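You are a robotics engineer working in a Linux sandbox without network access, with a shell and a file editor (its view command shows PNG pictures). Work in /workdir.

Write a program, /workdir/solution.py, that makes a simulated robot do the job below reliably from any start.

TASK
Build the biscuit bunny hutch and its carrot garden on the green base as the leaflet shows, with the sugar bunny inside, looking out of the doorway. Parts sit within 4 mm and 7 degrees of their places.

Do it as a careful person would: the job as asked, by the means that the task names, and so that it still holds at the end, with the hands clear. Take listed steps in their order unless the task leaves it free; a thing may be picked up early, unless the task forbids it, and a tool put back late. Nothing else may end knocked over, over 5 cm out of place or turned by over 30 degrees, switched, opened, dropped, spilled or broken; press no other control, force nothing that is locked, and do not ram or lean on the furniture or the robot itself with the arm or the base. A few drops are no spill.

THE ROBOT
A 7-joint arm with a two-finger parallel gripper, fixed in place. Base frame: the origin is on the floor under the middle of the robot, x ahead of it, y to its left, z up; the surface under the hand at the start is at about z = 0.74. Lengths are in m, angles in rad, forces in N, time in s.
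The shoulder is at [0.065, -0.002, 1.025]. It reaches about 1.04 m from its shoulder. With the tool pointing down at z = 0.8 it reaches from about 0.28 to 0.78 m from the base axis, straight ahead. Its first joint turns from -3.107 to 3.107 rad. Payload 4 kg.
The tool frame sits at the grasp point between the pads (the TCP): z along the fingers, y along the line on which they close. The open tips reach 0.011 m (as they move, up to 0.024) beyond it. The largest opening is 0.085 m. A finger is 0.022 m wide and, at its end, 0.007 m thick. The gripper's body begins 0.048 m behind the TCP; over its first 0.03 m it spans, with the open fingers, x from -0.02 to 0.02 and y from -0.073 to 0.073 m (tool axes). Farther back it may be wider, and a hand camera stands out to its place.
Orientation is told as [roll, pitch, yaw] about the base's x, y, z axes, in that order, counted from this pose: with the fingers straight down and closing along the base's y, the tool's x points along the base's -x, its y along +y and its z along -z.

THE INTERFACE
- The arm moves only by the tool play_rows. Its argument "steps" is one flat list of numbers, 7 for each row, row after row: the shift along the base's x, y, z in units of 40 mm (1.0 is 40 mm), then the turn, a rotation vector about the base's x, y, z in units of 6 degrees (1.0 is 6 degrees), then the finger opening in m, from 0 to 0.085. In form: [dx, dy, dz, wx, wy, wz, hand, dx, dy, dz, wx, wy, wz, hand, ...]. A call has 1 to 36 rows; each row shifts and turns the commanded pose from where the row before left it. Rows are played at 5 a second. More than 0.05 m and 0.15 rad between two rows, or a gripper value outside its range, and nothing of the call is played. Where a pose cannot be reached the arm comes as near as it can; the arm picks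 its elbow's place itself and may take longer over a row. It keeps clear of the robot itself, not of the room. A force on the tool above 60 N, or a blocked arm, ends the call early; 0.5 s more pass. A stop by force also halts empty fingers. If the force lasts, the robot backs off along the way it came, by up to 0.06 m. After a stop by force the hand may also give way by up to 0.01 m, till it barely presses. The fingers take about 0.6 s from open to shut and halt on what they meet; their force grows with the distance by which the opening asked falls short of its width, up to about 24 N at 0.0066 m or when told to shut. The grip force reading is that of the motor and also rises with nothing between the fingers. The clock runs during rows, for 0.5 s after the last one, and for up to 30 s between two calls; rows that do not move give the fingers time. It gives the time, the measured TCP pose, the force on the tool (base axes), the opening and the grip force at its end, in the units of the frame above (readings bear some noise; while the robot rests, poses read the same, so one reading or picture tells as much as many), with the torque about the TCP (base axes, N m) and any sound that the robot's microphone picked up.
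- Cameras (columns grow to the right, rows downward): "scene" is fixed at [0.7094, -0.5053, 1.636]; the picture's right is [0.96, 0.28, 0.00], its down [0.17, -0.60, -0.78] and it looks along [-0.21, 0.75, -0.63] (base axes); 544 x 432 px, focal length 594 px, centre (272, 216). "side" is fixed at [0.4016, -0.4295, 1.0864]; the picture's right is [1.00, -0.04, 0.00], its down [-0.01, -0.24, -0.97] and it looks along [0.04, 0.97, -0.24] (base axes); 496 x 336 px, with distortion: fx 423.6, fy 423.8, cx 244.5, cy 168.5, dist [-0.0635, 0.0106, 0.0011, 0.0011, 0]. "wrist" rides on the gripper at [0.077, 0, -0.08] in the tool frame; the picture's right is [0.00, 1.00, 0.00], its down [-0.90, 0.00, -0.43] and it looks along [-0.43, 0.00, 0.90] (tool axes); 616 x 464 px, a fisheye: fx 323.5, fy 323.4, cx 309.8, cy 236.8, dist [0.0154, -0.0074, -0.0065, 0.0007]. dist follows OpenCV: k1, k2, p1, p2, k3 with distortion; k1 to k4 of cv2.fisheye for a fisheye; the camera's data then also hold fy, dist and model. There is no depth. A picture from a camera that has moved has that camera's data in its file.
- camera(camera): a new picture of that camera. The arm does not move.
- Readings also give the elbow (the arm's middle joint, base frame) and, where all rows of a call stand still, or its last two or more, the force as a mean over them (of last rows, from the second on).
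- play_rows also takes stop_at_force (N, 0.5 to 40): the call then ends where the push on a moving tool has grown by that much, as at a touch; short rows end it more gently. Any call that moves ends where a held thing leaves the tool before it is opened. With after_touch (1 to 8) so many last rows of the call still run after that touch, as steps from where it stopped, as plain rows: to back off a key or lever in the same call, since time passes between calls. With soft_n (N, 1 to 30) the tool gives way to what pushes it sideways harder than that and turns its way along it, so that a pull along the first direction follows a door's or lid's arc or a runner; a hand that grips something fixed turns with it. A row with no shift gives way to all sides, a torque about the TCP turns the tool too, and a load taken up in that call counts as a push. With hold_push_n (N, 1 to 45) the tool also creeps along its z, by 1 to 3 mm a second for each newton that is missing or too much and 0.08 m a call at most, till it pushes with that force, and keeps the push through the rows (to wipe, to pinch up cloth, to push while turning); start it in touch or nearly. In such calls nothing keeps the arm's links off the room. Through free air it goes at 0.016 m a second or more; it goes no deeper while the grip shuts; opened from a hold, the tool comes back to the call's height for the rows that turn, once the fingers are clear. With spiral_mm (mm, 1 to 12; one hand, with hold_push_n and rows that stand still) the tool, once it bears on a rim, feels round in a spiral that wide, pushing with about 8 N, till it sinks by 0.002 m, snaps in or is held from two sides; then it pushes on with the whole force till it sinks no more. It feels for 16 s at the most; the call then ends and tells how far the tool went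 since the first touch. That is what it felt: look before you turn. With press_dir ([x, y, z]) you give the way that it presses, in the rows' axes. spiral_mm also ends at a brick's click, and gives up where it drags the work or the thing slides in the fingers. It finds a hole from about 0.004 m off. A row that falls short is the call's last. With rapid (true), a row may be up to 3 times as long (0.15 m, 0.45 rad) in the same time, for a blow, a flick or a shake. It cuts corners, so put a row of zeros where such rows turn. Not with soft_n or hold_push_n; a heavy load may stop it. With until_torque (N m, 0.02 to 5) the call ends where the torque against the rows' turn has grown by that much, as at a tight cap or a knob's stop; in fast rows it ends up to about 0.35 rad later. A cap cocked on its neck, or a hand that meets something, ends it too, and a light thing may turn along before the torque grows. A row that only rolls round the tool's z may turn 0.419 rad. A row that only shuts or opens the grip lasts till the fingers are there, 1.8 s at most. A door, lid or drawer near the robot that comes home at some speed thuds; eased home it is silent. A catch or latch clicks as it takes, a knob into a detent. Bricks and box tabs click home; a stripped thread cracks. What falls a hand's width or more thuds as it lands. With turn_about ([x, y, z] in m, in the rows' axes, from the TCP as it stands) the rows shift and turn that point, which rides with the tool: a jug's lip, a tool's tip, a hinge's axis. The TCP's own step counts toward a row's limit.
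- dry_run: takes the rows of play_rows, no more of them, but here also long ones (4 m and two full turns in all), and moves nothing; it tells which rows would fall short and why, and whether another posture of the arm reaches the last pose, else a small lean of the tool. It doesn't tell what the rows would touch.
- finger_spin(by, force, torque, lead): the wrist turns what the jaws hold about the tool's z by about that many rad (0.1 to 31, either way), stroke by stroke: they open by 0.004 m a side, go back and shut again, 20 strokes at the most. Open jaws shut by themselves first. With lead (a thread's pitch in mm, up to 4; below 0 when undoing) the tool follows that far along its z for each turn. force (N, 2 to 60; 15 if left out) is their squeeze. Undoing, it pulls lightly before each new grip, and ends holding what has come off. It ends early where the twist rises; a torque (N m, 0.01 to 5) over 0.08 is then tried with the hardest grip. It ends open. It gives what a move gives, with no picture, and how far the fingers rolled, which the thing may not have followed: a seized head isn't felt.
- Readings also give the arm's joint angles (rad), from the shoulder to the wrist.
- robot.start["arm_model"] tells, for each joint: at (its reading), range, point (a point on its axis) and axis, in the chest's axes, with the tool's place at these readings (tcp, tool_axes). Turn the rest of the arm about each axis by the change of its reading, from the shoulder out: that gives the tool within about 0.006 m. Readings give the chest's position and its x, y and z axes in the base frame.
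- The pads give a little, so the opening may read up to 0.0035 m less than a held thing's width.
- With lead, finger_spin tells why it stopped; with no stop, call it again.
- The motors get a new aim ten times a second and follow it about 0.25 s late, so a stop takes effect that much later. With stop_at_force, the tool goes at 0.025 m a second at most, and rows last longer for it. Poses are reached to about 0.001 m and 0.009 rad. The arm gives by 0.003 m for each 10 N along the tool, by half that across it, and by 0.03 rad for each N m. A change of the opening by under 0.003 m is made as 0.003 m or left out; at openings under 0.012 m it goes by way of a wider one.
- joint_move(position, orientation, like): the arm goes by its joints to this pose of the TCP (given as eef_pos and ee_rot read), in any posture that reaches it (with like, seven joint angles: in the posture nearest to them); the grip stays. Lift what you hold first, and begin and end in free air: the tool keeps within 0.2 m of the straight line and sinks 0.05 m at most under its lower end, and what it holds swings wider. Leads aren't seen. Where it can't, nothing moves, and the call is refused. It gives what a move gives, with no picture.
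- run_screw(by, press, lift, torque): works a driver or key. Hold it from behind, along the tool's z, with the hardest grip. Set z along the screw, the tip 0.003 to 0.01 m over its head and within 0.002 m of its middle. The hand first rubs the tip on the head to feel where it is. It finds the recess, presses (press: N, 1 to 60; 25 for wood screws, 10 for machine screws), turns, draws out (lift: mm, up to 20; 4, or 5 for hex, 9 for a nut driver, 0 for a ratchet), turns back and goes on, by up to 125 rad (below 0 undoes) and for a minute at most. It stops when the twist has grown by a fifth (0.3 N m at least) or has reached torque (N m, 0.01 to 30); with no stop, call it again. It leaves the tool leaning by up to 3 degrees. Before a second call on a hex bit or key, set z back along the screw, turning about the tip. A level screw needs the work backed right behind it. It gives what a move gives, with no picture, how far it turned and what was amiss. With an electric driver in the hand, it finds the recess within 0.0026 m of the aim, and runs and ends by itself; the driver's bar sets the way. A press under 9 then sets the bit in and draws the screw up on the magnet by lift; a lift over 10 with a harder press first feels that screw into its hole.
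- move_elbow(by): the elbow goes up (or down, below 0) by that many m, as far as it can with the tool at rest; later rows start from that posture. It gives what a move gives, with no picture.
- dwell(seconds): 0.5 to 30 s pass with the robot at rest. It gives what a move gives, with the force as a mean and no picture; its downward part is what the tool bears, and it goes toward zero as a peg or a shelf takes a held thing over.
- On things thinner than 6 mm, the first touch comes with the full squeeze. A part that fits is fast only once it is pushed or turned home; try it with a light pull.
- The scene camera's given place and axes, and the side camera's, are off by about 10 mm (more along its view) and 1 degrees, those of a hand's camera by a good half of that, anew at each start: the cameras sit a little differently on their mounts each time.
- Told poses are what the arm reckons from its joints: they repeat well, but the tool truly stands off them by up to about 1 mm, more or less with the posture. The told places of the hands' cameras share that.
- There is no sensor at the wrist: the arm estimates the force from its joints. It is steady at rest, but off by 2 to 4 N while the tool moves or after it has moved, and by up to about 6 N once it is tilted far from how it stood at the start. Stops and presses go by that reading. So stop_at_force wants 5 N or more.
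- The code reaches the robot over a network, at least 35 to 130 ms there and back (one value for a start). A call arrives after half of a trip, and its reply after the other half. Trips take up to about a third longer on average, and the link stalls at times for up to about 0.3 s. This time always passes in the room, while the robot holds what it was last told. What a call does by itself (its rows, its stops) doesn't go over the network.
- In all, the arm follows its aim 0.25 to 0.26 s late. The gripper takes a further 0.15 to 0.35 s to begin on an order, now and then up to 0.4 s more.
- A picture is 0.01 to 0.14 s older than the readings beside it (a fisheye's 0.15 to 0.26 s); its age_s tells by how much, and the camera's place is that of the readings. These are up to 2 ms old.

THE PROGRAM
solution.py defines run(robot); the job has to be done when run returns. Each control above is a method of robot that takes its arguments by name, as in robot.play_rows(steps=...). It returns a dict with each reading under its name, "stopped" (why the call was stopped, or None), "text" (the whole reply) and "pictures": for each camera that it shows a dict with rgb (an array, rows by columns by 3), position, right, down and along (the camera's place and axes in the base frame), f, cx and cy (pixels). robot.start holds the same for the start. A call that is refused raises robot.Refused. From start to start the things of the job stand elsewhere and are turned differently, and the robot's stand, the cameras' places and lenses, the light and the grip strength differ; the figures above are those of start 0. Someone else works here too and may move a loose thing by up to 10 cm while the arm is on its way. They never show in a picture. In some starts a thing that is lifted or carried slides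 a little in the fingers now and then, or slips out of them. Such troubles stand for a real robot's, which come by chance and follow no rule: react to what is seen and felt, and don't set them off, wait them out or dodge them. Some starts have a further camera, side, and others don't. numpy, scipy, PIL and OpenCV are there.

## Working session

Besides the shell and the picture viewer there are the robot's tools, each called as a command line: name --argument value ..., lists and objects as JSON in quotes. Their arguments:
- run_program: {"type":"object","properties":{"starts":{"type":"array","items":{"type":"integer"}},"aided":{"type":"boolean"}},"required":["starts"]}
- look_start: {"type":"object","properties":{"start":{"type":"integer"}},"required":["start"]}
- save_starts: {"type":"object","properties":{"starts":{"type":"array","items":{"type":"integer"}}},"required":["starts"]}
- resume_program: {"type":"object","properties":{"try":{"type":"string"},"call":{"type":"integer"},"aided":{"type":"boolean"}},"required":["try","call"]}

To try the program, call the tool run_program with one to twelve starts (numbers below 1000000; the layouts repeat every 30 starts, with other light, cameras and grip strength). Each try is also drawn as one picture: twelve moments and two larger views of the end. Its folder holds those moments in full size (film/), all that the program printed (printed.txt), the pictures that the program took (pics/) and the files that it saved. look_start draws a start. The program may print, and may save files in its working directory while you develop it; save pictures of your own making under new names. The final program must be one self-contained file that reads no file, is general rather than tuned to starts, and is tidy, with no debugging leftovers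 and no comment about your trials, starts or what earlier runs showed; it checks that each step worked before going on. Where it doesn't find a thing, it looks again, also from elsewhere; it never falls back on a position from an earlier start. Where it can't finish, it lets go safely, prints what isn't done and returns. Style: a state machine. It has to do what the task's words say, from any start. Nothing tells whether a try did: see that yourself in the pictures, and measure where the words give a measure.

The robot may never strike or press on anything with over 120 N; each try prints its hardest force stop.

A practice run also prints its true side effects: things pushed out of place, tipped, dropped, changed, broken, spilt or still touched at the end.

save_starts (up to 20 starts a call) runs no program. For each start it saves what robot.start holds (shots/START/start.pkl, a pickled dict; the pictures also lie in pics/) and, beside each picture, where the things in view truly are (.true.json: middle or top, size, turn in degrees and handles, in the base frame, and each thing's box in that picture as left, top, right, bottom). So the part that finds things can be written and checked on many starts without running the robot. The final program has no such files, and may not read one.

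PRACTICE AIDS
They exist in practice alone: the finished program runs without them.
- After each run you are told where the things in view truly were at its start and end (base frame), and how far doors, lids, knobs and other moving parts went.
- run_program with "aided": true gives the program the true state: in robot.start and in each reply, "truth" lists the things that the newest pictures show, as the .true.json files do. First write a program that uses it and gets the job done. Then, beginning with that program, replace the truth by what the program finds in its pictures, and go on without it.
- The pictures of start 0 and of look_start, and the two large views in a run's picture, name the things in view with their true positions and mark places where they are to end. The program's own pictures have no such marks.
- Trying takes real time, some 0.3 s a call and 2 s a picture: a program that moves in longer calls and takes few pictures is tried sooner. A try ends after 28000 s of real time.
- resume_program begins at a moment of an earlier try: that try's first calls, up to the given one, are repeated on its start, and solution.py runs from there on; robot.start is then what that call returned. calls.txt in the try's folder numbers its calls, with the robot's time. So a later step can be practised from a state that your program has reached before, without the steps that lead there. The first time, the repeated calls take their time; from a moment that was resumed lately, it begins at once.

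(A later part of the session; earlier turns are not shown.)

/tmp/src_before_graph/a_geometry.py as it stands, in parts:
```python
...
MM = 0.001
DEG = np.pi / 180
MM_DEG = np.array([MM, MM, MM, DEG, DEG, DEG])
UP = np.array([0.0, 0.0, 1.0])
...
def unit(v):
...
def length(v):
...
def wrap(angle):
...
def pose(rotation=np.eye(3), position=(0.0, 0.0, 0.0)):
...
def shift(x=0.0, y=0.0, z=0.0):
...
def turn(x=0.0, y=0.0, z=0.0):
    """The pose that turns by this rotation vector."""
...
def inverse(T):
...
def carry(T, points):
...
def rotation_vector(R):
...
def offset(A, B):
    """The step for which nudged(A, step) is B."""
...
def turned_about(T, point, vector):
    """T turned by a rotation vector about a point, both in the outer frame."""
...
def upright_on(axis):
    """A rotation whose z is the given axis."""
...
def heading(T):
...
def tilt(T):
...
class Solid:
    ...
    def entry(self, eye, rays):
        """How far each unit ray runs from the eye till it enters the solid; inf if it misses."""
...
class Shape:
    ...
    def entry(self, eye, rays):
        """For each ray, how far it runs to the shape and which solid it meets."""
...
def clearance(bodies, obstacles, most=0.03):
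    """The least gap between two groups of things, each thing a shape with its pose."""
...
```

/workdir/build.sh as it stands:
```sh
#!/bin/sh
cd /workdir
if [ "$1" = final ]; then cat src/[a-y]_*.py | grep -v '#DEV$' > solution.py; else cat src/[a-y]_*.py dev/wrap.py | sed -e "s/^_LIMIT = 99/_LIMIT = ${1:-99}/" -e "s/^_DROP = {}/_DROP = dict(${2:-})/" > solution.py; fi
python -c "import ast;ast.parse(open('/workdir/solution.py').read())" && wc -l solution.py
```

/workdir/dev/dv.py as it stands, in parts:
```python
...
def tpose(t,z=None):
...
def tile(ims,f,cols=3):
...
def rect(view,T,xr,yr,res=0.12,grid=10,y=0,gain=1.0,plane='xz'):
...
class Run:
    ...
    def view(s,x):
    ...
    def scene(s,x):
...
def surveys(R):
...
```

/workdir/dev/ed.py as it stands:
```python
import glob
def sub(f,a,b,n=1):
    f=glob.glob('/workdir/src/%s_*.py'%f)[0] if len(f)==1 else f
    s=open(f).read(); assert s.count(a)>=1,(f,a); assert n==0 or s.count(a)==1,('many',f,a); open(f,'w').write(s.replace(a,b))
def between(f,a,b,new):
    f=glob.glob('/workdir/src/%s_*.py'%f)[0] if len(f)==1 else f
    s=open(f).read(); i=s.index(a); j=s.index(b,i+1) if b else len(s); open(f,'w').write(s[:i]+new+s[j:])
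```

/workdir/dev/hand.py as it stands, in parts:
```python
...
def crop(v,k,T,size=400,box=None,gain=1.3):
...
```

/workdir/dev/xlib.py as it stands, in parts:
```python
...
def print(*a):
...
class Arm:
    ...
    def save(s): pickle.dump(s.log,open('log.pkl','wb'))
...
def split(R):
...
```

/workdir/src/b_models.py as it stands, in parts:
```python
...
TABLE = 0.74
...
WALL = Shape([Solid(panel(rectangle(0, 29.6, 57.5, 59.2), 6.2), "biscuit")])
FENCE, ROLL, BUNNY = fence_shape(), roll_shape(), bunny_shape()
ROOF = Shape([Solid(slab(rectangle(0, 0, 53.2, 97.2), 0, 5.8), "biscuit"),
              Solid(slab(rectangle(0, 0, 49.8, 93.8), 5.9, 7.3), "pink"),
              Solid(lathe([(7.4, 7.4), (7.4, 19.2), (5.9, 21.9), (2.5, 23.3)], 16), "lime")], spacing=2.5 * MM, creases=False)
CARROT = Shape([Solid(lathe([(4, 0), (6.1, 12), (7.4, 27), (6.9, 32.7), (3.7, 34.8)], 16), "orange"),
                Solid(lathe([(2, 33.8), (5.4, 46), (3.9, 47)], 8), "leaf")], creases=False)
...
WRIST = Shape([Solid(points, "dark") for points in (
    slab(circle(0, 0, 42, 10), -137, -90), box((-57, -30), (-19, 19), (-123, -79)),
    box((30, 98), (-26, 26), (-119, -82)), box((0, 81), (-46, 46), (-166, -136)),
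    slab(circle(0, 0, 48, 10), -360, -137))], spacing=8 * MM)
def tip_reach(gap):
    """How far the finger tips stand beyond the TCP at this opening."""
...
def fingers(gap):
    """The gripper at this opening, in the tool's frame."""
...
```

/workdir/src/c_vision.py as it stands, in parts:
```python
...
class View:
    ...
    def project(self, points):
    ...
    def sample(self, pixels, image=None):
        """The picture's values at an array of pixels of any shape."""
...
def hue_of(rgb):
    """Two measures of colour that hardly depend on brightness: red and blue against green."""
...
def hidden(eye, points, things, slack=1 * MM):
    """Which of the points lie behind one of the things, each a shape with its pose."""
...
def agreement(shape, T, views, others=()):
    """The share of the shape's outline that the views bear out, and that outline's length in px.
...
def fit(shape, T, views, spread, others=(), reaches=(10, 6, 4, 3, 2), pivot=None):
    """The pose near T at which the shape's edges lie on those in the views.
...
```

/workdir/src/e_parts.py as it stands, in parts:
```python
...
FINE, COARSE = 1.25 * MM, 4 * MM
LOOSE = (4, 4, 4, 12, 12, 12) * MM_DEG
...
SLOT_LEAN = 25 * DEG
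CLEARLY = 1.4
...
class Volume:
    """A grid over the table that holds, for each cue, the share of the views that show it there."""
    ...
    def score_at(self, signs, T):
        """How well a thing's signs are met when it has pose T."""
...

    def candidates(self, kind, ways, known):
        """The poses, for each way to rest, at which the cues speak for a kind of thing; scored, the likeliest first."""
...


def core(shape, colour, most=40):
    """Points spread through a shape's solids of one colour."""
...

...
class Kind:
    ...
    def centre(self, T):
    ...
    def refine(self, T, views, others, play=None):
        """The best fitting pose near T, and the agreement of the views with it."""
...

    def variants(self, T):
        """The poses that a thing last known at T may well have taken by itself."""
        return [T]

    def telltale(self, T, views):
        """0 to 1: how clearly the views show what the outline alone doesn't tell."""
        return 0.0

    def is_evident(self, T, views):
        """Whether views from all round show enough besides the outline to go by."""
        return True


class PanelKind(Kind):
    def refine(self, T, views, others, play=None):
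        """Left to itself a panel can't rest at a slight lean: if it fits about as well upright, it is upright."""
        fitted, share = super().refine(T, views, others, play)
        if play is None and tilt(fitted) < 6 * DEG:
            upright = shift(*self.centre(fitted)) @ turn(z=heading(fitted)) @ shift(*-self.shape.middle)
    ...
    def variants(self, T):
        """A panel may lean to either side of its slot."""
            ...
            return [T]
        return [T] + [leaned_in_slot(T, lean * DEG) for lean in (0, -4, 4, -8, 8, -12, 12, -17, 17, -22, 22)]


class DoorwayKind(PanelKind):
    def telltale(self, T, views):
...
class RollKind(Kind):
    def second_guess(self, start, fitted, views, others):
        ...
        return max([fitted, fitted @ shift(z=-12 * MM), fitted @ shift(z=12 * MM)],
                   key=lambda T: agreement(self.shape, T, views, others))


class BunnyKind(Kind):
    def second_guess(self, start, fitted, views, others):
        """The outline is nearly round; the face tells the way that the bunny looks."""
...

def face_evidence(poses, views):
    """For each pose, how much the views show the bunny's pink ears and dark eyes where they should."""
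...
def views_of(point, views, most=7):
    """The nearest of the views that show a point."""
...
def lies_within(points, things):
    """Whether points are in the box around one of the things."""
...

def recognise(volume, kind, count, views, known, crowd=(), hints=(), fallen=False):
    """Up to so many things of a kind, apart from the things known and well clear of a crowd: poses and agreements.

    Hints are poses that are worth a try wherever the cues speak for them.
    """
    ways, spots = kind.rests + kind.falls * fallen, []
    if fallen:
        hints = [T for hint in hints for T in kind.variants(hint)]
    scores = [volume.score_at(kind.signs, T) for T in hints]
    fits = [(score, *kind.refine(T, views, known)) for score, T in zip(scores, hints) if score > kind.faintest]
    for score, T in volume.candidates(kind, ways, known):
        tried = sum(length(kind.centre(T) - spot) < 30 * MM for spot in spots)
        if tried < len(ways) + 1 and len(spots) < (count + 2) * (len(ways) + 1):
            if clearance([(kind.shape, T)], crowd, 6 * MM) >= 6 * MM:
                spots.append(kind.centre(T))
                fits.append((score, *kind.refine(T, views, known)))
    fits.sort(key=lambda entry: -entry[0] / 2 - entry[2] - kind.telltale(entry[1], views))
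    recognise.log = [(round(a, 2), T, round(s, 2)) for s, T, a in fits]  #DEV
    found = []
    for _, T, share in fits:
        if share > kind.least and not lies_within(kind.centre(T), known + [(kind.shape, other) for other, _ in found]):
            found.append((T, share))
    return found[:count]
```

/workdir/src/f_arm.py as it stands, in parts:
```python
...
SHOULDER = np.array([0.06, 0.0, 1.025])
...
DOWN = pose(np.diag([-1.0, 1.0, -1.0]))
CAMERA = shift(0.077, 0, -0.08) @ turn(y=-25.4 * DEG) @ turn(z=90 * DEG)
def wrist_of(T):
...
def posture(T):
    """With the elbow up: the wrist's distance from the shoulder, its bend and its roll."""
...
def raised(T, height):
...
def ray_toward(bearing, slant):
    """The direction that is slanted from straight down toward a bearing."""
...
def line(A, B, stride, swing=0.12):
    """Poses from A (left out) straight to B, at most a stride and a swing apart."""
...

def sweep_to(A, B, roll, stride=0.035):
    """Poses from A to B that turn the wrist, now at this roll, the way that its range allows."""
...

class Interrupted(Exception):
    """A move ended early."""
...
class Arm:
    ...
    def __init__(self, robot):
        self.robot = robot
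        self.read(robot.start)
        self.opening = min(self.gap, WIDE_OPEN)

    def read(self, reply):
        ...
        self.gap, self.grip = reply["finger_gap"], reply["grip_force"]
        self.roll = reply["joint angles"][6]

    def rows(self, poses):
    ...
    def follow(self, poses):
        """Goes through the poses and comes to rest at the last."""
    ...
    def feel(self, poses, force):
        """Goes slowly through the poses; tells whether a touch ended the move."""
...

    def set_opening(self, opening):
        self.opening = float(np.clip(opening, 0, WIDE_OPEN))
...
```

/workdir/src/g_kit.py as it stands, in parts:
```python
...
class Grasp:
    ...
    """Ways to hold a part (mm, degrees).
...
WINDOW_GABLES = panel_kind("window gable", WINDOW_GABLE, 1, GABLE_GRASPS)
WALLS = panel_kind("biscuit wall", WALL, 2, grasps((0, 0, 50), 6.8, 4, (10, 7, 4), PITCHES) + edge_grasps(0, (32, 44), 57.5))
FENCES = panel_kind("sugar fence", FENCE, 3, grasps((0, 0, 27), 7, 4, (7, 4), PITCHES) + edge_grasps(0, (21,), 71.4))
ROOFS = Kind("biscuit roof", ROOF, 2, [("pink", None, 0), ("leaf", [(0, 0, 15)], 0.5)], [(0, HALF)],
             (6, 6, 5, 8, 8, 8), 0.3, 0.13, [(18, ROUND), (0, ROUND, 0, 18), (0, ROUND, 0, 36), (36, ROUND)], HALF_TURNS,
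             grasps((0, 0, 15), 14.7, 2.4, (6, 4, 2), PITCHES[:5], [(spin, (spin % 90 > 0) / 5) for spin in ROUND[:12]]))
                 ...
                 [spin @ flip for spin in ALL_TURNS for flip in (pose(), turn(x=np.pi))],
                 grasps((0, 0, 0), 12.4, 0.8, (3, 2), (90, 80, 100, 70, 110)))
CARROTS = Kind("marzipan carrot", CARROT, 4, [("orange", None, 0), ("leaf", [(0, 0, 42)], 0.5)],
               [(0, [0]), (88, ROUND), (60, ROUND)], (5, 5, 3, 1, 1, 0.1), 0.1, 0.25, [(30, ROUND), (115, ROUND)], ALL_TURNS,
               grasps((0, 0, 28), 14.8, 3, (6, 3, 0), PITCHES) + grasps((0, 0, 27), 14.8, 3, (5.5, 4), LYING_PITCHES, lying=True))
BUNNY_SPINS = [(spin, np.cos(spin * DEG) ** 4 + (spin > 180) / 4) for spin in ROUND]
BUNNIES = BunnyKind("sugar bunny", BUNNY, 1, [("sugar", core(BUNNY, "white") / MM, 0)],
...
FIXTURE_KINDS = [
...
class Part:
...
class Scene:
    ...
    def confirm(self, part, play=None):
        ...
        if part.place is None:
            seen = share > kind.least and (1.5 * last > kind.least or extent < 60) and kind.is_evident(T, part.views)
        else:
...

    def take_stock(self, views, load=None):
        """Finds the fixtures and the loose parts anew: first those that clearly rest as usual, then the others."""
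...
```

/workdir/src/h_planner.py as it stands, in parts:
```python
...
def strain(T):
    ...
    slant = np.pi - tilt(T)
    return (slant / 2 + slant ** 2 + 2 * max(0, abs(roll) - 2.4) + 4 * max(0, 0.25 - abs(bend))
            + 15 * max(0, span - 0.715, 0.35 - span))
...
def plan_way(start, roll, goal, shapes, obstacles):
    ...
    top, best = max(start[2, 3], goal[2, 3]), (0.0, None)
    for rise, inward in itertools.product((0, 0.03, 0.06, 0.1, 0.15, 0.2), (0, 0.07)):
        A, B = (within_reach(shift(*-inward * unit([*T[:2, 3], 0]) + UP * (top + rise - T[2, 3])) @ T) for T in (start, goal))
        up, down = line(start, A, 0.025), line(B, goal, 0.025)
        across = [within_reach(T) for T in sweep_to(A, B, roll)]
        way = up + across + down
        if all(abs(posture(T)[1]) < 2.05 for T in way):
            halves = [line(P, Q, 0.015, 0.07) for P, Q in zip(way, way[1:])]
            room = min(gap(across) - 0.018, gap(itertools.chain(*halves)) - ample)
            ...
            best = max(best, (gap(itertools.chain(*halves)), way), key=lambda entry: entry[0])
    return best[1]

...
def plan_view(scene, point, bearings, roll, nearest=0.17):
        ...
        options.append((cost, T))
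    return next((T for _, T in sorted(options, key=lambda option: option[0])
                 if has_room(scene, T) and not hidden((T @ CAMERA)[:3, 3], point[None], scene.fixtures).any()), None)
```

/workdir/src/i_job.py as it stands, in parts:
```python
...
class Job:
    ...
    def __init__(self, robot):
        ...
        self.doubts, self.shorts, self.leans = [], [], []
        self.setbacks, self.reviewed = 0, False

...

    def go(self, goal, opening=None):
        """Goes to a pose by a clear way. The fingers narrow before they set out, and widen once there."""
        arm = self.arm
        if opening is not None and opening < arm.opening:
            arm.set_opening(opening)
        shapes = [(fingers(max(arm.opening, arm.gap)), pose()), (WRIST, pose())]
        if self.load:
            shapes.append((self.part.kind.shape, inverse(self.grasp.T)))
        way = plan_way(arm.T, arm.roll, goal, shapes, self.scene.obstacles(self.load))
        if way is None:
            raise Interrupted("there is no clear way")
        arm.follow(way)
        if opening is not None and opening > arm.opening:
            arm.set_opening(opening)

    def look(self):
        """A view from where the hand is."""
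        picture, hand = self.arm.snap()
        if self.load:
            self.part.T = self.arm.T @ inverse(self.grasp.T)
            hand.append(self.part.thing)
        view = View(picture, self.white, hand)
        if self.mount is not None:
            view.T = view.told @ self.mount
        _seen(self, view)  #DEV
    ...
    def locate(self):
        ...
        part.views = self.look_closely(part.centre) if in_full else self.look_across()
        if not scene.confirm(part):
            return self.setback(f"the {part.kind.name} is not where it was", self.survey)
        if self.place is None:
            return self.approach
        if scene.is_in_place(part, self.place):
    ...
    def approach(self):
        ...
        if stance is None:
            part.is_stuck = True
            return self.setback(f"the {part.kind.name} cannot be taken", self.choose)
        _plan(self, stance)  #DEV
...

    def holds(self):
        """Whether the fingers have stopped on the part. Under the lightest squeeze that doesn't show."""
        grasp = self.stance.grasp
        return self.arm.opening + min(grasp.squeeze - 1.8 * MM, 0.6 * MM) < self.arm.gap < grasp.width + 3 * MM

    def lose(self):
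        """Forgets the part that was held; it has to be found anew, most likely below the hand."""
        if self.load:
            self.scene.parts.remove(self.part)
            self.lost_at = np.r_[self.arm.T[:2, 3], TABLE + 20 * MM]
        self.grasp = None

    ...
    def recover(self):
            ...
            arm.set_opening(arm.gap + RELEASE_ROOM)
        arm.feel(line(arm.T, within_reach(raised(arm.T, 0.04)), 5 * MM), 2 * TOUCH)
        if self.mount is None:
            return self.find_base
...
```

```bash
cd /workdir && cat > /tmp/e1.py <<'E'
exec(open('/workdir/dev/ed.py').read())
# holds
between('i','    def holds(self):','    def lose(self):','''    def holds(self):
        """Whether the fingers have stopped on the part. Under the lightest squeeze that doesn't show."""
        arm, grasp = self.arm, self.stance.grasp
        stopped = arm.grip > 2 or arm.gap > arm.opening + 0.6 * MM or grasp.squeeze < MM
        return stopped and arm.gap < grasp.width + 3 * MM

''')
# flipped wrist
sub('f','''        self.read(robot.start)
''','''        self.read(robot.start)
        self.home = self.T
''')
sub('f','''        self.roll = reply["joint angles"][6]
''','''        twist, bend, self.roll = reply["joint angles"][4:]
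        self.is_turned_over = abs(twist) > 2 or bend < -0.9
''')
sub('f','''    def set_opening(self, opening):''','''    def back_off(self, height, force):
        """Goes up by feel, and eases the wrist if it is rolled to its end."""
        easing = turn(z=self.roll - np.clip(self.roll, -2.85, 2.85))
        self.feel(line(self.T, within_reach(raised(self.T, height)) @ easing, 5 * MM), force)

    def straighten(self):
        """From near the place where it began, takes the arm back to the posture that it had there."""
        start = self.robot.start
        self.read(self.robot.joint_move(position=list(start["eef_pos"]), orientation=list(start["ee_rot"]),
                                        like=list(start["joint angles"])))

    def set_opening(self, opening):''')
between('f','def sweep_to(','class Interrupted','''def bearing_of(T):
    return float(np.arctan2(*(wrist_of(T) - SHOULDER)[1::-1]))


def sweep_to(A, B, roll=None, pace=(0, 1), stride=0.035):
    """Poses from A to B that turn the wrist, now at this roll, the way that its range allows.

    With no roll given it takes the shorter way. The turn is made between the two shares of the travel in pace.
    """
    leans = [upright_on(-T[:3, 2]) for T in (A, B)]
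    yaws = [heading(inverse(lean) @ T @ DOWN) for lean, T in zip(leans, (A, B))]
    wanted = 0.0 if roll is None else posture(B)[2] - roll + wrap(bearing_of(B) - bearing_of(A))
    spin = wanted + wrap(yaws[1] - yaws[0] - wanted)
    first, last = (rotation_vector(lean) for lean in leans)
    travel, poses = B[:3, 3] - A[:3, 3], []
    for start, end, before, after in ((0, pace[0], 0, 0), (*pace, 0, 1), (pace[1], 1, 1, 1)):
        swing = (abs(spin) + length(last - first)) * (after - before)
        n = int(np.ceil(max(length(travel) * (end - start) / stride, swing / 0.13, after - before)))
        for gone, turned in np.linspace((start, before), (end, after), n + 1)[1:]:
            poses.append(shift(*A[:3, 3] + travel * gone) @ turn(*first + (last - first) * turned)
                         @ turn(z=yaws[0] + spin * turned) @ DOWN)
    return poses


''')
sub('h','4 * max(0, 0.25 - abs(bend))','4 * max(0, 0.3 - bend)')
sub('h','''    for rise, inward in itertools.product((0, 0.03, 0.06, 0.1, 0.15, 0.2), (0, 0.07)):''','''    for rise, inward, pace in itertools.product((0, 0.03, 0.06, 0.1, 0.15, 0.2), (0, 0.07), ((0, 1), (0, 0.3), (0.7, 1))):''')
sub('h','sweep_to(A, B, roll)]','sweep_to(A, B, roll, pace)]')
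between('h','''            halves = [line''','    return best[1]','''            middle = gap(across)
            if middle > min(best[0], 0.018):
                whole = gap([T for P, Q in zip(way, way[1:]) for T in line(P, Q, 0.015, 0.07)])
                if middle >= 0.018 and whole >= ample:
                    return way
                best = max(best, (whole, way), key=lambda entry: entry[0])
''')
between('h','''    return next((T for _, T in sorted(options''',None,'''    free = (T for _, T in sorted(options, key=lambda option: option[0]) if has_room(scene, T))
    around = [thing for thing in scene.things() if not lies_within(point, [thing])]
    fallback = None
    for T in itertools.islice(free, 40):
        eye = (T @ CAMERA)[:3, 3]
        if not hidden(eye, point[None], around).any():
            return T
        if fallback is None and not hidden(eye, point[None], scene.fixtures).any():
            fallback = T
    return fallback
''')
between('i','    def go(self, goal','    def look(self):','''    def go(self, goal, opening=None):
        """Goes to a pose by a clear way. The fingers narrow before they set out, and widen once there."""
        arm = self.arm
        if opening is not None and opening < arm.opening:
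            arm.set_opening(opening)
        if arm.is_turned_over:
            yaw = heading(arm.T @ DOWN) + wrap(bearing_of(arm.home) - bearing_of(arm.T)) - arm.roll / 3
            self.travel(shift(*arm.home[:3, 3]) @ turn(z=yaw) @ DOWN, None)
            arm.straighten()
        self.travel(goal, arm.roll)
        if opening is not None and opening > arm.opening:
            arm.set_opening(opening)

    def travel(self, goal, roll):
        arm = self.arm
        shapes = [(fingers(max(arm.opening, arm.gap)), pose()), (WRIST, pose())]
        if self.load:
            shapes.append((self.part.kind.shape, inverse(self.grasp.T)))
        way = plan_way(arm.T, roll, goal, shapes, self.scene.obstacles(self.load))
        if way is None:
            raise Interrupted("there is no clear way")
        arm.follow(way)

''')
sub('i','''        arm.feel(line(arm.T, within_reach(raised(arm.T, 0.04)), 5 * MM), 2 * TOUCH)
''','''        arm.back_off(0.04, 2 * TOUCH)
''')
E
python /tmp/e1.py; python - <<'E'
exec(open('/workdir/dev/dv.py').read())
import pickle
L=pickle.load(open('/workdir/runs/020_start227/calls.pkl','rb'))
for t in L['start']['truth']:
    if t['name'] in('marzipan carrot','biscuit wall','sugar fence','window gable'): print(t); 
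E
```

```text
{'name': 'window gable', 'centre': [0.303, 0.715, 0.792], 'size': [0.113, 0.007, 0.096], 'yaw': -43.0, 'tilt': 0, 'foot_top_z': [0.744, 0.84]}
{'name': 'biscuit wall', 'centre': [0.235, 0.641, 0.774], 'size': [0.058, 0.007, 0.06], 'yaw': -43.0, 'tilt': 0, 'foot_top_z': [0.744, 0.804]}
{'name': 'biscuit wall', 'centre': [0.201, 0.605, 0.774], 'size': [0.058, 0.007, 0.06], 'yaw': -43.0, 'tilt': 0, 'foot_top_z': [0.744, 0.804]}
{'name': 'sugar fence', 'centre': [0.658, 0.372, 0.763], 'size': [0.072, 0.007, 0.038], 'yaw': -17.0, 'tilt': 0, 'foot_top_z': [0.744, 0.782]}
{'name': 'sugar fence', 'centre': [0.646, 0.336, 0.763], 'size': [0.072, 0.007, 0.038], 'yaw': -17.0, 'tilt': 0, 'foot_top_z': [0.744, 0.782]}
{'name': 'sugar fence', 'centre': [0.635, 0.299, 0.763], 'size': [0.072, 0.007, 0.038], 'yaw': -17.0, 'tilt': 0, 'foot_top_z': [0.744, 0.782]}
{'name': 'marzipan carrot', 'centre': [0.34, 0.341, 0.763], 'size': [0.015, 0.015, 0.047], 'yaw': 32.0, 'tilt': 0, 'foot_top_z': [0.74, 0.787]}
{'name': 'marzipan carrot', 'centre': [0.472, 0.371, 0.768], 'size': [0.015, 0.015, 0.047], 'yaw': 127.0, 'tilt': 0, 'foot_top_z': [0.745, 0.792]}
{'name': 'marzipan carrot', 'centre': [0.374, 0.351, 0.768], 'size': [0.015, 0.015, 0.047], 'yaw': -143.0, 'tilt': 0, 'foot_top_z': [0.745, 0.792]}
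{'name': 'marzipan carrot', 'centre': [0.516, 0.173, 0.763], 'size': [0.015, 0.015, 0.047], 'yaw': 41.0, 'tilt': 0, 'foot_top_z': [0.74, 0.787]}
```

```bash
cd /workdir && cat > dev/t57.py <<'E'
exec(open('/workdir/dev/dv.py').read())
R=Run('020_start227'); xs=[x for x in R.views if x['state']=='locate' and x['parts'][x['part']][0]=='biscuit wall' and 160<x['call']<175]
nxt=[x for x in R.snaps if x['call']>=175 and x['what']=='state'][0]; T=nxt['parts'][nxt['part']][1]; print(T)
ims=[]
for x in xs:
    v=R.view(x); s=np.sign(carry(inverse(T),v.eye)[1]); ims.append(rect(v,T,(-35,35),(-5,65),0.2,y=3.1*s))
tile(ims,'a.png')
E
python dev/t57.py
```

```text
[[ 0.   -0.88  0.48  0.27]
 [-0.   -0.48 -0.88  0.51]
 [ 1.    0.   -0.    0.77]
 [ 0.    0.    0.    1.  ]]
```

View /workdir/view/a.png

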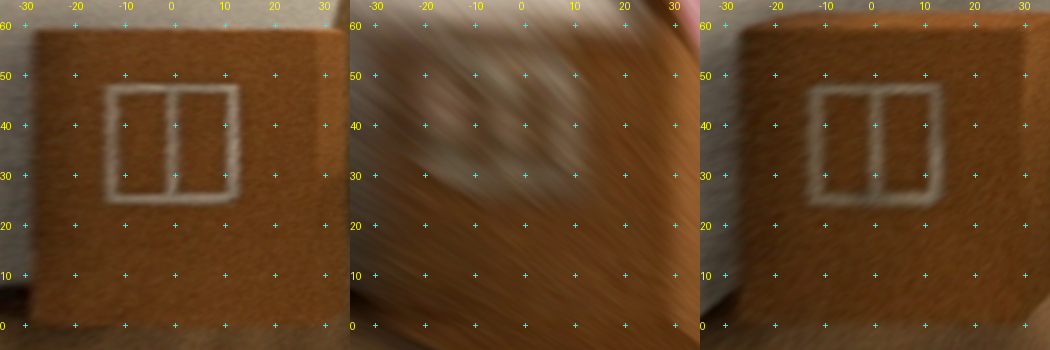

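```bash
cd /workdir && cat > /tmp/e2.py <<'E'
exec(open('/workdir/dev/ed.py').read())
between('e','    def variants(self, T):\n        """The poses that','class PanelKind','''    def variants(self, T):
        """The poses that a thing last known at T may well have taken by itself."""
        return [T]

    def near_misses(self, T):
        """The poses in which a thing may come to rest after a fall over its place T."""
        return self.variants(T)

    def telltale(self, T, views):
        """0 to 1: how clearly the views show what the outline alone doesn't tell."""
        return 0.0

    def is_evident(self, T, views, share):
        """Whether views from all round show enough, besides this share of the outline, to go by."""
        return True


''')
sub('e','''class DoorwayKind(PanelKind):''','''    def spun(self, T, degrees):
        """A panel's pose after a turn within its own plane."""
        return T @ turned_about(pose(), self.shape.middle, (0, degrees * DEG, 0))


class WallKind(PanelKind):
    WINDOW = [(x, z) for x in (-12, 0, 12) for z in range(27, 47, 3)] + [(x, z) for x in range(-9, 10, 3) for z in (25.3, 47.4)]

    def second_guess(self, start, fitted, views, others):
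        """The outline is nearly square; the iced window tells which edge is the top."""
        poses = [fitted] + [self.spun(fitted, degrees) for degrees in (90, 180, 270)]
        white, seen = np.zeros((2, len(poses)))
        for view, (i, T) in itertools.product(views, enumerate(poses)):
            facing = unit(view.eye - self.centre(T)) @ T[:3, 1]
            points = carry(T, [(x * MM, np.sign(facing) * 3 * MM, z * MM) for x, z in self.WINDOW])
            pixels = view.project(points)
            weights = facing ** 2 * view.sample(pixels, view.unblocked) * ~hidden(view.eye, points, others)
            red, blue = hue_of(view.sample(pixels))
            white[i] += weights @ np.clip(1.2 + blue - red, 0, 1)
            seen[i] += weights.sum()
        scores = white / (seen + 3) + (0.06, 0, 0, 0)
        return poses[scores.argmax()] if seen.min() > 5 else fitted


class FenceKind(PanelKind):
    def second_guess(self, start, fitted, views, others):
        """Only its small pickets tell the top of a fence that lies."""
        if tilt(fitted) < SLOT_LEAN:
            return fitted
        other = fit(self.shape, self.spun(fitted, 180), views, LOOSE, others, (4, 3, 2))
        return max(fitted, other, key=lambda T: agreement(self.shape, T, views, others))


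class DoorwayKind(PanelKind):''')
sub('e','''-17, 17, -22, 22)]


    def spun''','''-17, 17, -22, 22)]

    def spun''')
between('e','class BunnyKind','def face_evidence','''    def near_misses(self, T):
        """It may lie on either roof, against the knob."""
        across = np.cross(UP, T[:3, 2])
        return [shift(*across * side * 21 * MM - UP * 6 * MM) @ turned_about(T, T[:3, 3], UP * yaw * DEG) @ shift(z=slid * MM)
                for side in (-1, 1) for yaw in (-10, 0, 10) for slid in (-18, 0, 18)] + [T]


class CarrotKind(Kind):
    def near_misses(self, T):
        """It may lean in its hole."""
        return [T] + [T @ turned_about(pose(), (0, 0, 10 * MM), ray_toward(bearing * DEG, np.pi / 2) * 16 * DEG)
                      for bearing in range(0, 360, 45)]


class BunnyKind(Kind):
    def second_guess(self, start, fitted, views, others):
        """The outline is nearly round; the face tells the way that the bunny looks."""
        def moves(most):
            steps = np.arange(-most, most + 1, 1.5) * MM
            return np.array([shift(x, y) for x in steps for y in steps])[:, None] @ [turn(z=yaw * DEG) for yaw in range(0, 360, 10)]

        poses = np.vstack([start @ moves(9 if tilt(start) < 5 * DEG else 4.5), fitted @ moves(4.5)]).reshape(-1, 4, 4)
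        scores = face_evidence(poses, views)
        return poses[scores.argmax()] if scores.max() > 0.5 else fitted

    def telltale(self, T, views):
        return np.clip(face_evidence(T[None], views_of(self.centre(T), views))[0] / 4, 0, 0.3)

    def is_evident(self, T, views, share):
        """Much else is white, so the face has to show unless the bunny lies on it."""
        return face_evidence(T[None], views)[0] > 0.5 or (T[2, 1] > 0.5 and share > 0.25)


''')
sub('e','''others))


    def near_misses(self, T):
        """It may lie''','''others))

    def near_misses(self, T):
        """It may lie''')
between('e','def recognise(',None,'''def recognise(volume, kind, count, views, known, crowd=(), hints=(), fallen=False):
    """Up to so many things of a kind, apart from the things known and clear of a crowd: poses and agreements.

    Hints are scored poses that are worth a try in any case.
    """
    ways, spots = kind.rests + kind.falls * fallen, []
    taken = [thing for thing in known if thing[0] is not ROOF or kind.shape is ROOF or not fallen]
    fits = [(score, *kind.refine(T, views, known)) for score, T in hints if score > kind.faintest]
    for score, T in volume.candidates(kind, ways, taken):
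        tried = sum(length(kind.centre(T) - spot) < 30 * MM for spot in spots)
        if tried < len(ways) + 1 and len(spots) < (count + 2 + 3 * fallen) * (len(ways) + 1):
            if clearance([(kind.shape, T)], crowd, 6 * MM) >= (-3 if fallen else 6) * MM:
                spots.append(kind.centre(T))
                fits.append((score, *kind.refine(T, views, known)))
    fits.sort(key=lambda entry: -entry[0] / 2 - entry[2] - kind.telltale(entry[1], views))
    recognise.log = [(round(a, 2), T, round(s, 2)) for s, T, a in fits]  #DEV
    found = []
    for _, T, share in fits:
        if share > kind.least and not lies_within(kind.centre(T), taken + [(kind.shape, other) for other, _ in found]):
            found.append((T, share))
    return found[:count]
''')
sub('g','''WALLS = panel_kind("biscuit wall", WALL, 2, grasps((0, 0, 50), 6.8, 4, (10, 7, 4), PITCHES) + edge_grasps(0, (32, 44), 57.5))
FENCES = panel_kind("sugar fence", FENCE, 3, grasps((0, 0, 27), 7, 4, (7, 4), PITCHES) + edge_grasps(0, (21,), 71.4))''','''WALLS = panel_kind("biscuit wall", WALL, 2,
                   grasps((0, 0, 50), 6.8, 4, (10, 7, 4), PITCHES) + edge_grasps(0, (32, 44), 57.5), WallKind)
FENCES = panel_kind("sugar fence", FENCE, 3,
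                    grasps((0, 0, 27), 7, 4, (7, 4), PITCHES) + edge_grasps(0, (21,), 71.4), FenceKind)''')
sub('g','''                 grasps((0, 0, 0), 12.4, 0.8, (3, 2), (90, 80, 100, 70, 110)))''','''                 grasps((0, 0, 0), 12.4, 0.8, (3, 2), (90, 80, 100, 70, 110))
                 + grasps((0, 0, 24), 12.4, 0.8, (3, 2), (90, 70, 110), [(0, 1.5)]))''')
between('g','CARROTS = Kind','BUNNY_SPINS','''END_TO_END = [Grasp(shift(y=aside * MM, z=23.5 * MM) @ turn(y=90 * DEG) @ DOWN @ turn(z=90 * DEG)
                    @ shift(z=bite * MM - tip_reach(47 * MM)), 47 * MM, 4 * MM, 2 + abs(aside) / 5 + (5 - bite) / 3)
              for aside in (0, -4, 4) for bite in (5, 3)]
CARROTS = CarrotKind("marzipan carrot", CARROT, 4, [("orange", None, 0), ("leaf", [(0, 0, 42)], 0.5)],
                     [(0, [0]), (88, ROUND), (60, ROUND)], (5, 5, 3, 1, 1, 0.1), 0.1, 0.25, [(30, ROUND), (115, ROUND)], ALL_TURNS,
                     grasps((0, 0, 28), 14.8, 3, (6, 3, 0), PITCHES)
                     + grasps((0, 0, 27), 14.8, 3, (5.5, 4), LYING_PITCHES, lying=True)
                     + grasps((0, 0, 11), 14.2, 3, (5.5, 4), (90, 110, 130), [(0, 1)], True) + END_TO_END)
''')
sub('g','kind.is_evident(T, part.views)','kind.is_evident(T, part.views, share)')
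between('g','    def take_stock(',None,'''    def missing(self):
        """For each kind of part, how many have not been found."""
        return {kind: kind.count - sum(part.kind is kind for part in self.parts) for kind in PART_KINDS}

    def take_stock(self, views, load=None):
        """Finds the fixtures and the loose parts anew: first those that clearly rest as usual, then the others."""
        volume = whole = Volume(self.base, *WORK_AREA, views)
        loose = [part for part in self.parts if part.place is None and part is not load]
        self.fixtures, self.parts = [], [part for part in self.parts if part not in loose]
        for kind in FIXTURE_KINDS:
            self.fixtures += [(kind.shape, T) for T, _ in recognise(volume, kind, kind.count, views, self.things(load))]
        for fallen in (False, True):
            wanted = [(kind, count) for kind, count in self.missing().items() if count]
            if fallen and wanted:
                volume = Volume(self.base, *WORK_AREA, views, [part.thing for part in self.parts if part is not load])
            for kind, count in wanted:
                crowd = self.on_base(OUT_OF_BOUNDS)
                if kind is BUNNIES:
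                    crowd += [part.thing for part in self.parts if part.kind in PANEL_KINDS and part.place is None]
                goals = [self.goal(place) for place in PLACES if place.kind is kind and not self.part_at(place)]
                hints = [part.T for part in loose if part.kind is kind]
                if fallen:
                    goals = [T for goal in goals for T in kind.near_misses(goal)]
                    hints = [T for hint in hints for T in kind.variants(hint)]
                hints = [(whole.score_at(kind.signs, T), T) for T in goals + hints]
                found = recognise(volume, kind, count, views, self.things(load), crowd, hints, fallen)
                self.parts += [Part(kind, T) for T, share in found if fallen or share > CLEARLY * kind.least]
''')
sub('i','''        if self.load:
            return self.carry_over
        self.doubts = scene.doubtful(views)
''','''        if self.load:
            return self.carry_over
        if any(scene.missing().values()) and self.searches < 2:
            self.searches += 1
            return self.setback("not all parts are to be seen", self.survey)
        self.doubts = scene.doubtful(views)
''')
sub('i','self.setbacks, self.reviewed = 0, False','self.setbacks, self.searches, self.reviewed = 0, 0, False')
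sub('i','''            self.lost_at = np.r_[self.arm.T[:2, 3], TABLE + 20 * MM]
''','''            self.lost_at, self.searches = np.r_[self.arm.T[:2, 3], TABLE + 20 * MM], 0
''')
sub('i','''        if not scene.confirm(part):
            return self.setback(f"the {part.kind.name} is not where it was", self.survey)
''','''        if not scene.confirm(part):
            self.lost_at = part.centre
            return self.setback(f"the {part.kind.name} is not where it was", self.survey)
''')
sub('i','''            part.is_stuck = True
''','''            part.is_stuck, self.lost_at = True, part.centre
''')
E
python /tmp/e2.py; cat > dev/t58.py <<'E'
# re-run take_stock on recorded surveys: run:index
exec(open('/workdir/dev/dv.py').read())
def redo(R,views,after,verbose=True):
    before=views[0].snap; sc=R.scene(before if before['parts'] else dict(after,parts=[])); sc.base=after['base']
    t0=time.process_time(); sc.take_stock(views); s=''
    for k in PART_KINDS:
        ts=list({tuple(t['centre']):t for v in views for t in v.truth if t['name']==k.name}.values())
        ps=[p for p in sc.parts if p.kind is k]
        if len(ps)<k.count: s+=' MISSING %s'%k.name[-6:]
        for p in ps:
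            if p.place is None and ts:
                t=min(ts,key=lambda t:length(p.centre-t['centre'])); e=length(p.centre-t['centre'])*1e3
                dt=abs(tilt(p.T)/DEG-t['tilt']) if k is not ROLLS else 0
                if e>4 or dt>6 or (p.is_askew and verbose): s+=' %s e%.0f t%.0f/%d'%(k.name[-6:],e,tilt(p.T)/DEG,t['tilt'])
    return sc,s+' (%.0fs)'%(time.process_time()-t0)
if __name__=='__main__':
  for arg in sys.argv[1:]:
    run,*ix=arg.split(':'); R=Run(run); S=surveys(R)
    for i in map(int,ix[0].split(',')) if ix else range(len(S)):
        if i<len(S) and len(S[i][0])>10: print(run[-3:],i,S[i][1]['call'],redo(R,*S[i])[1],flush=True)
E
(python dev/t58.py 020_start225:0,1,5 020_start224:1,2 020_start218:1,2,3 > /tmp/o1 &  python dev/t58.py 020_start214:1,2,3,4 020_start221:3,4 020_start227:1 >/tmp/o2; wait); cat /tmp/o1 /tmp/o2
```

```text
225 0 30  (9s)
225 1 63   bunny e19 t86/0 (10s)
225 5 559  carrot e1 t91/90 (5s)
224 1 268  (13s)
224 2 301  (18s)
218 1 87  (24s)
218 2 127   bunny e359 t115/0 (12s)
218 3 160   bunny e70 t82/0 (13s)
214 1 137  (8s)
214 2 219  MISSING t wall (17s)
214 3 279  t wall e1 t78/78 (15s)
214 4 312  t wall e1 t78/78 (8s)
221 3 418  carrot e0 t24/25 (10s)
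221 4 539  carrot e13 t88/90 carrot e1 t86/90 (8s)
227 1 165  t wall e1 t90/90 t roof e1 t8/8 (14s)
```

```bash
cd /workdir && cat > dev/t59.py <<'E'
exec(open('/workdir/dev/t58.py').read().split("if __name__")[0])
_rec=recognise; name=sys.argv[1]; LOG=[]
def recognise(volume,kind,*a):
    out=_rec(volume,kind,*a)
    if name in kind.name: LOG.append((kind,recognise.log,volume))
    return out
ims=[]
for arg in sys.argv[2:]:
    run,i=arg.split(':'); R=Run(run); views,after=surveys(R)[int(i)]; LOG.clear(); sc,s=redo(R,views,after); K=LOG[0][0]; B=inverse(sc.base)
    ts=list({tuple(t['centre']):t for v in views for t in v.truth if t['name']==K.name}.values())
    t=max(ts,key=lambda t:min([length(p.centre-t['centre']) for p in sc.parts if p.kind is K]+[9])); c=np.array(t['centre'])
    print(arg,s,'true',(carry(B,c)*1e3).round(),t['tilt'],t['yaw'])
    for _,log,vol in LOG:
        f=lambda e:'%.2f/%.2f e%.0f t%.0f'%(e[0],e[2],length(K.centre(e[1])-c)*1e3,tilt(e[1])/DEG)+(' f%.1f'%face_evidence(e[1][None],views_of(K.centre(e[1]),views))[0] if K is BUNNIES else '')
        print('  ',len(log),'; '.join(map(f,log[:3])),'|| near:','; '.join([f(e) for e in log if length(K.centre(e[1])-c)<.02][:4]))
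    if K is BUNNIES and t['tilt']<3:
        T=tpose(t); T2,sh=K.refine(T,views,sc.things(next((p for p in sc.parts if p.kind is K),None))); print('   from truth %.2f'%sh,'cue %.2f %.2f'%(LOG[0][2].score_at(K.signs,T),LOG[-1][2].score_at(K.signs,T)),'face %.1f'%face_evidence(T2[None],views_of(c,views))[0],(offset(T,T2)/MM_DEG).round())
    for v in views_of(c,views)[:3]:
        u=v.project(c[None])[0]; r=min(.06/length(v.eye-c)*323,150)
        ims.append(Image.fromarray(np.clip(v.image*210,0,255).astype(np.uint8)).crop((u[0]-r,u[1]-r,u[0]+r,u[1]+r)).resize((200,200),Image.BICUBIC))
tile(ims,'a_%s.png'%name,6 if len(ims)>3 else 3)
E
(python dev/t59.py bunny 020_start225:1 020_start218:2 020_start218:3 >/tmp/o1 & python dev/t59.py wall 020_start214:2 >/tmp/o2;  python dev/t59.py carrot 020_start221:4 >>/tmp/o2; wait); cat /tmp/o1 /tmp/o2; python -c "
from PIL import Image
a,b,c=[Image.open('/workdir/view/a_%s.png'%n) for n in('bunny','wall','carrot')]
W=Image.new('RGB',(1200,600));W.paste(a,(0,0));W.paste(b,(0,400));W.paste(c,(600,400));W.save('/workdir/view/a.png')"
```

```text
020_start225:1   bunny e19 t86/0 (12s) true [  42. -184.   30.] 0 -172.0
   13 0.20/0.73 e19 t86 f0.0; 0.16/0.74 e20 t97 f0.0; 0.15/0.75 e9 t59 f0.0 || near: 0.20/0.73 e19 t86 f0.0; 0.16/0.74 e20 t97 f0.0; 0.15/0.75 e9 t59 f0.0; 0.15/0.76 e11 t90 f0.0
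   from truth 0.38 cue 0.70 0.70 face 6.1 [-0.  0.  1. -1.  0. -1.]
020_start218:2   bunny e359 t115/0 (13s) true [244.  59.  39.] 0 -93.0
   13 0.26/0.39 e359 t115 f0.0; 0.21/0.41 e360 t95 f0.0; 0.20/0.41 e360 t87 f0.0 || near: 
   from truth 0.44 cue 0.66 0.66 face 3.7 [ 0. -0.  0. -1. -0.  2.]
020_start218:3   bunny e70 t82/0 (14s) true [244.  59.  39.] 0 -93.0
   13 0.30/0.41 e70 t82 f0.0; 0.20/0.42 e59 t0 f-1.3; 0.09/0.42 e355 t117 f0.2 || near: 
   from truth 0.46 cue 0.65 0.65 face 3.4 [ 0. -0.  1. -0. -1.  0.]
020_start221:4  carrot e13 t88/90 carrot e1 t86/90 (10s) true [ 20. -74.   8.] 90 40.0
   10 0.54/0.42 e336 t0; 0.53/0.43 e336 t1; 0.43/0.56 e13 t88 || near: 0.43/0.56 e13 t88; 0.16/0.51 e12 t61; 0.19/0.27 e15 t0
   13 0.54/0.55 e81 t86; 0.32/0.65 e69 t89; 0.30/0.54 e69 t79 || near: 0.17/0.11 e17 t32Traceback (most recent call last):
  File "/workdir/dev/t59.py", line 11, in <module>
    t=max(ts,key=lambda t:min([length(p.centre-t['centre']) for p in sc.parts if p.kind is K]+[9])); c=np.array(t['centre'])
ValueError: max() iterable argument is empty
Traceback (most recent call last):
  File "<string>", line 3, in <module>
    a,b,c=[Image.open('/workdir/view/a_%s.png'%n) for n in('bunny','wall','carrot')]
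           ~~~~~~~~~~^^^^^^^^^^^^^^^^^^^^^^^^^^^^
FileNotFoundError: [Errno 2] No such file or directory: '/workdir/view/a_wall.png'
```

View /workdir/view/a.png

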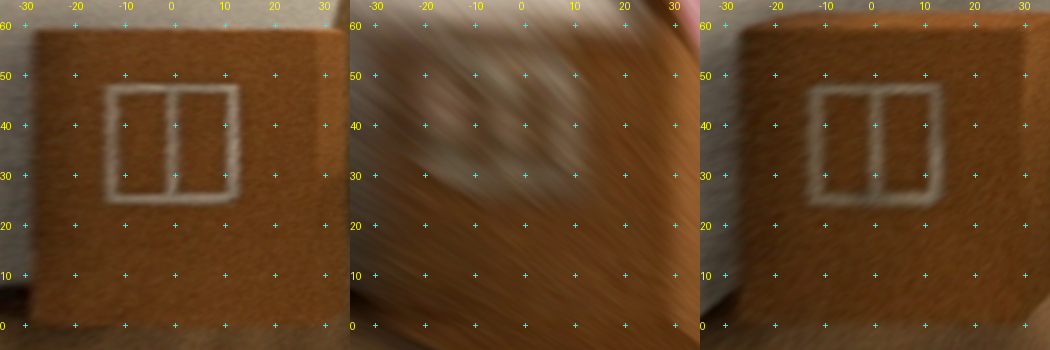

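```bash
cd /workdir && cat > /tmp/e3.py <<'E'
exec(open('/workdir/dev/ed.py').read())
between('e','    def candidates(self, kind, ways, known):','def core(','''    def candidates(self, kind, rests, known):
        """The poses, for one way to rest, at which the cues speak for a kind of thing; scored, the likeliest first."""
        cells = self.plan.cells
        ground = np.zeros(cells.shape[:2])
        for shape, T in known:
            if shape.flat:
                ground[lies_within(carry(self.plan.frame, np.dstack([cells, ground + MM])), [(shape, T)])] = shape.high[2]
        footprint = np.ptp(carry(rests[0], kind.shape.corners), axis=0)[:2].max()
        poses, scores = [], []
        for level in np.unique(ground):
            borne = ndimage.maximum_filter(ground == level, int(footprint / 2 / COARSE))
            for T in (shift(z=level) @ rest for rest in rests):
                if carry(T, kind.shape.corners)[:, 2].min() > -MM and (level == 0 or not kind.shape.flat):
                    poses.append(T)
                    scores.append(self.scores(kind.signs, T) * borne)
        if not poses:
            return []
        best, which = np.max(scores, 0), np.argmax(scores, 0)
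        found = [(best[y, x], self.plan.frame @ shift(*cells[y, x]) @ poses[which[y, x]])
                 for y, x in np.argwhere((best == ndimage.maximum_filter(best, 5)) & (best > kind.faintest))]
        return sorted((entry for entry in found if not lies_within(kind.centre(entry[1]), known)), key=lambda entry: -entry[0])


''')
between('e','    ways, spots = kind.rests','    fits.sort(','''    taken = [thing for thing in known if thing[0] is not ROOF or kind.shape is ROOF or not fallen]
    starts = [(score, T) for score, T in hints if score > kind.faintest]
    ways = kind.rests + kind.falls * fallen
    for rank, rests in enumerate(ways):
        usual, spots = rank == 0, []
        for score, T in volume.candidates(kind, rests, taken):
            tried = sum(length(kind.centre(T) - spot) < 30 * MM for spot in spots)
            if tried <= usual and len(spots) < (count + 2) * (1 + usual + usual * fallen):
                if clearance([(kind.shape, T)], crowd, 6 * MM) >= (-3 if fallen else 6) * MM:
                    spots.append(kind.centre(T))
                    starts.append((score, T))
    fits = [(score, *kind.refine(T, views, known)) for score, T in starts]
''')
sub('e','''class CarrotKind(Kind):
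''','''class CarrotKind(Kind):
    def second_guess(self, start, fitted, views, others):
        """One that lies fits nearly as well end for end."""
        if tilt(fitted) < 70 * DEG:
            return fitted
        other = fit(self.shape, turned_about(fitted, carry(fitted, (0, 0, 17.5 * MM)), UP * np.pi), views, LOOSE, others, (4, 3, 2))
        return max(fitted, other, key=lambda T: agreement(self.shape, T, views, others))

''')
sub('g','''                self.parts += [Part(kind, T) for T, share in found if fallen or share > CLEARLY * kind.least]''','''                self.parts += [Part(kind, T) for T, share in found
                               if fallen or (share > CLEARLY * kind.least and kind.is_evident(T, views, share))]''')
sub('e','''return face_evidence(T[None], views)[0] > 0.5 or (T[2, 1] > 0.5 and share > 0.25)''','''return face_evidence(T[None], views)[0] > 0.5 or (T[2, 1] > 0.5 and share > 0.32)''')
E
python /tmp/e3.py
(python dev/t59.py bunny 020_start225:1 020_start218:2 020_start218:3 >/tmp/o1 & python dev/t59.py "t wall" 020_start214:2 >/tmp/o2;  python dev/t59.py carrot 020_start221:4 >>/tmp/o2; wait); cat /tmp/o1 /tmp/o2
```

```text
020_start225:1  (12s) true [  42. -184.   30.] 0 -172.0
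   13 0.38/0.72 e2 t1 f6.1; 0.20/0.73 e19 t86 f0.0; 0.15/0.75 e9 t59 f0.0 || near: 0.38/0.72 e2 t1 f6.1; 0.20/0.73 e19 t86 f0.0; 0.15/0.75 e9 t59 f0.0; 0.15/0.76 e11 t90 f0.0
   from truth 0.38 cue 0.70 0.70 face 6.1 [-0.  0.  1. -1.  0. -1.]
020_start218:2  (21s) true [244.  59.  39.] 0 -93.0
   13 0.26/0.39 e359 t115 f0.0; 0.20/0.41 e360 t87 f0.0; 0.08/0.39 e358 t0 f0.1 || near: 
   22 0.44/0.70 e1 t1 f3.7; 0.31/0.68 e24 t103 f0.0; 0.27/0.70 e23 t111 f0.0 || near: 0.44/0.70 e1 t1 f3.7; 0.24/0.71 e6 t30 f-0.6; 0.20/0.67 e9 t63 f-0.0
   from truth 0.44 cue 0.66 0.68 face 3.7 [ 0. -0.  0. -1. -0.  2.]
020_start218:3  (22s) true [244.  59.  39.] 0 -93.0
   13 0.14/0.38 e370 t0 f0.7; 0.30/0.41 e70 t82 f0.0; 0.20/0.42 e59 t0 f-1.3 || near: 
   22 0.46/0.68 e2 t1 f3.4; 0.32/0.66 e25 t103 f0.0; 0.28/0.68 e23 t109 f0.0 || near: 0.46/0.68 e2 t1 f3.4; 0.23/0.69 e7 t31 f-0.4; 0.19/0.65 e5 t54 f-0.1
   from truth 0.46 cue 0.65 0.67 face 3.4 [ 0. -0.  1. -0. -1.  0.]
020_start214:2  MISSING t wall (18s) true [-21.  -5.  45.] 50 -135.0
   3 0.09/0.63 e62 t0; 0.13/0.49 e10 t0; 0.12/0.45 e11 t0 || near: 0.13/0.49 e10 t0; 0.12/0.45 e11 t0
   39 0.14/0.53 e12 t86; 0.13/0.53 e9 t89; 0.13/0.51 e5 t87 || near: 0.14/0.53 e12 t86; 0.13/0.53 e9 t89; 0.13/0.51 e5 t87; 0.13/0.48 e10 t0
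020_start221:4  carrot e0 t89/90 carrot e1 t89/90 (9s) true [329.  54.  24.] 0 120.0
   10 0.59/0.56 e335 t89; 0.54/0.42 e1 t0; 0.53/0.43 e2 t1 || near: 0.54/0.42 e1 t0; 0.53/0.43 e2 t1; 0.21/0.24 e7 t53
   11 0.54/0.65 e288 t89; 0.54/0.55 e288 t86; 0.49/0.51 e289 t97 || near: 0.27/0.43 e1 t1
```

```bash
cd /workdir && cat > /tmp/e4.py <<'E'
exec(open('/workdir/dev/ed.py').read())
sub('e','''    def spun(self, T, degrees):''','''    def near_misses(self, T):
        """It may also stand on a corner in its slot."""
        spun = [self.spun(T, side * degrees) for side in (-1, 1) for degrees in (12, 25, 38)]
        return self.variants(T) + [shift(z=T[2, 3] - carry(S, self.shape.corners)[:, 2].min()) @ S for S in spun]

    def spun(self, T, degrees):''')
E
python /tmp/e4.py; python dev/t58.py 020_start214:2; ./build.sh 99 "bunny=.1,roof=.08,roll=.1,carrot=.25,wall=.15,fence=.45,most=4,seed=1"
```

```text
214 2 219  t wall e1 t50/50 (17s)
2329 solution.py
```

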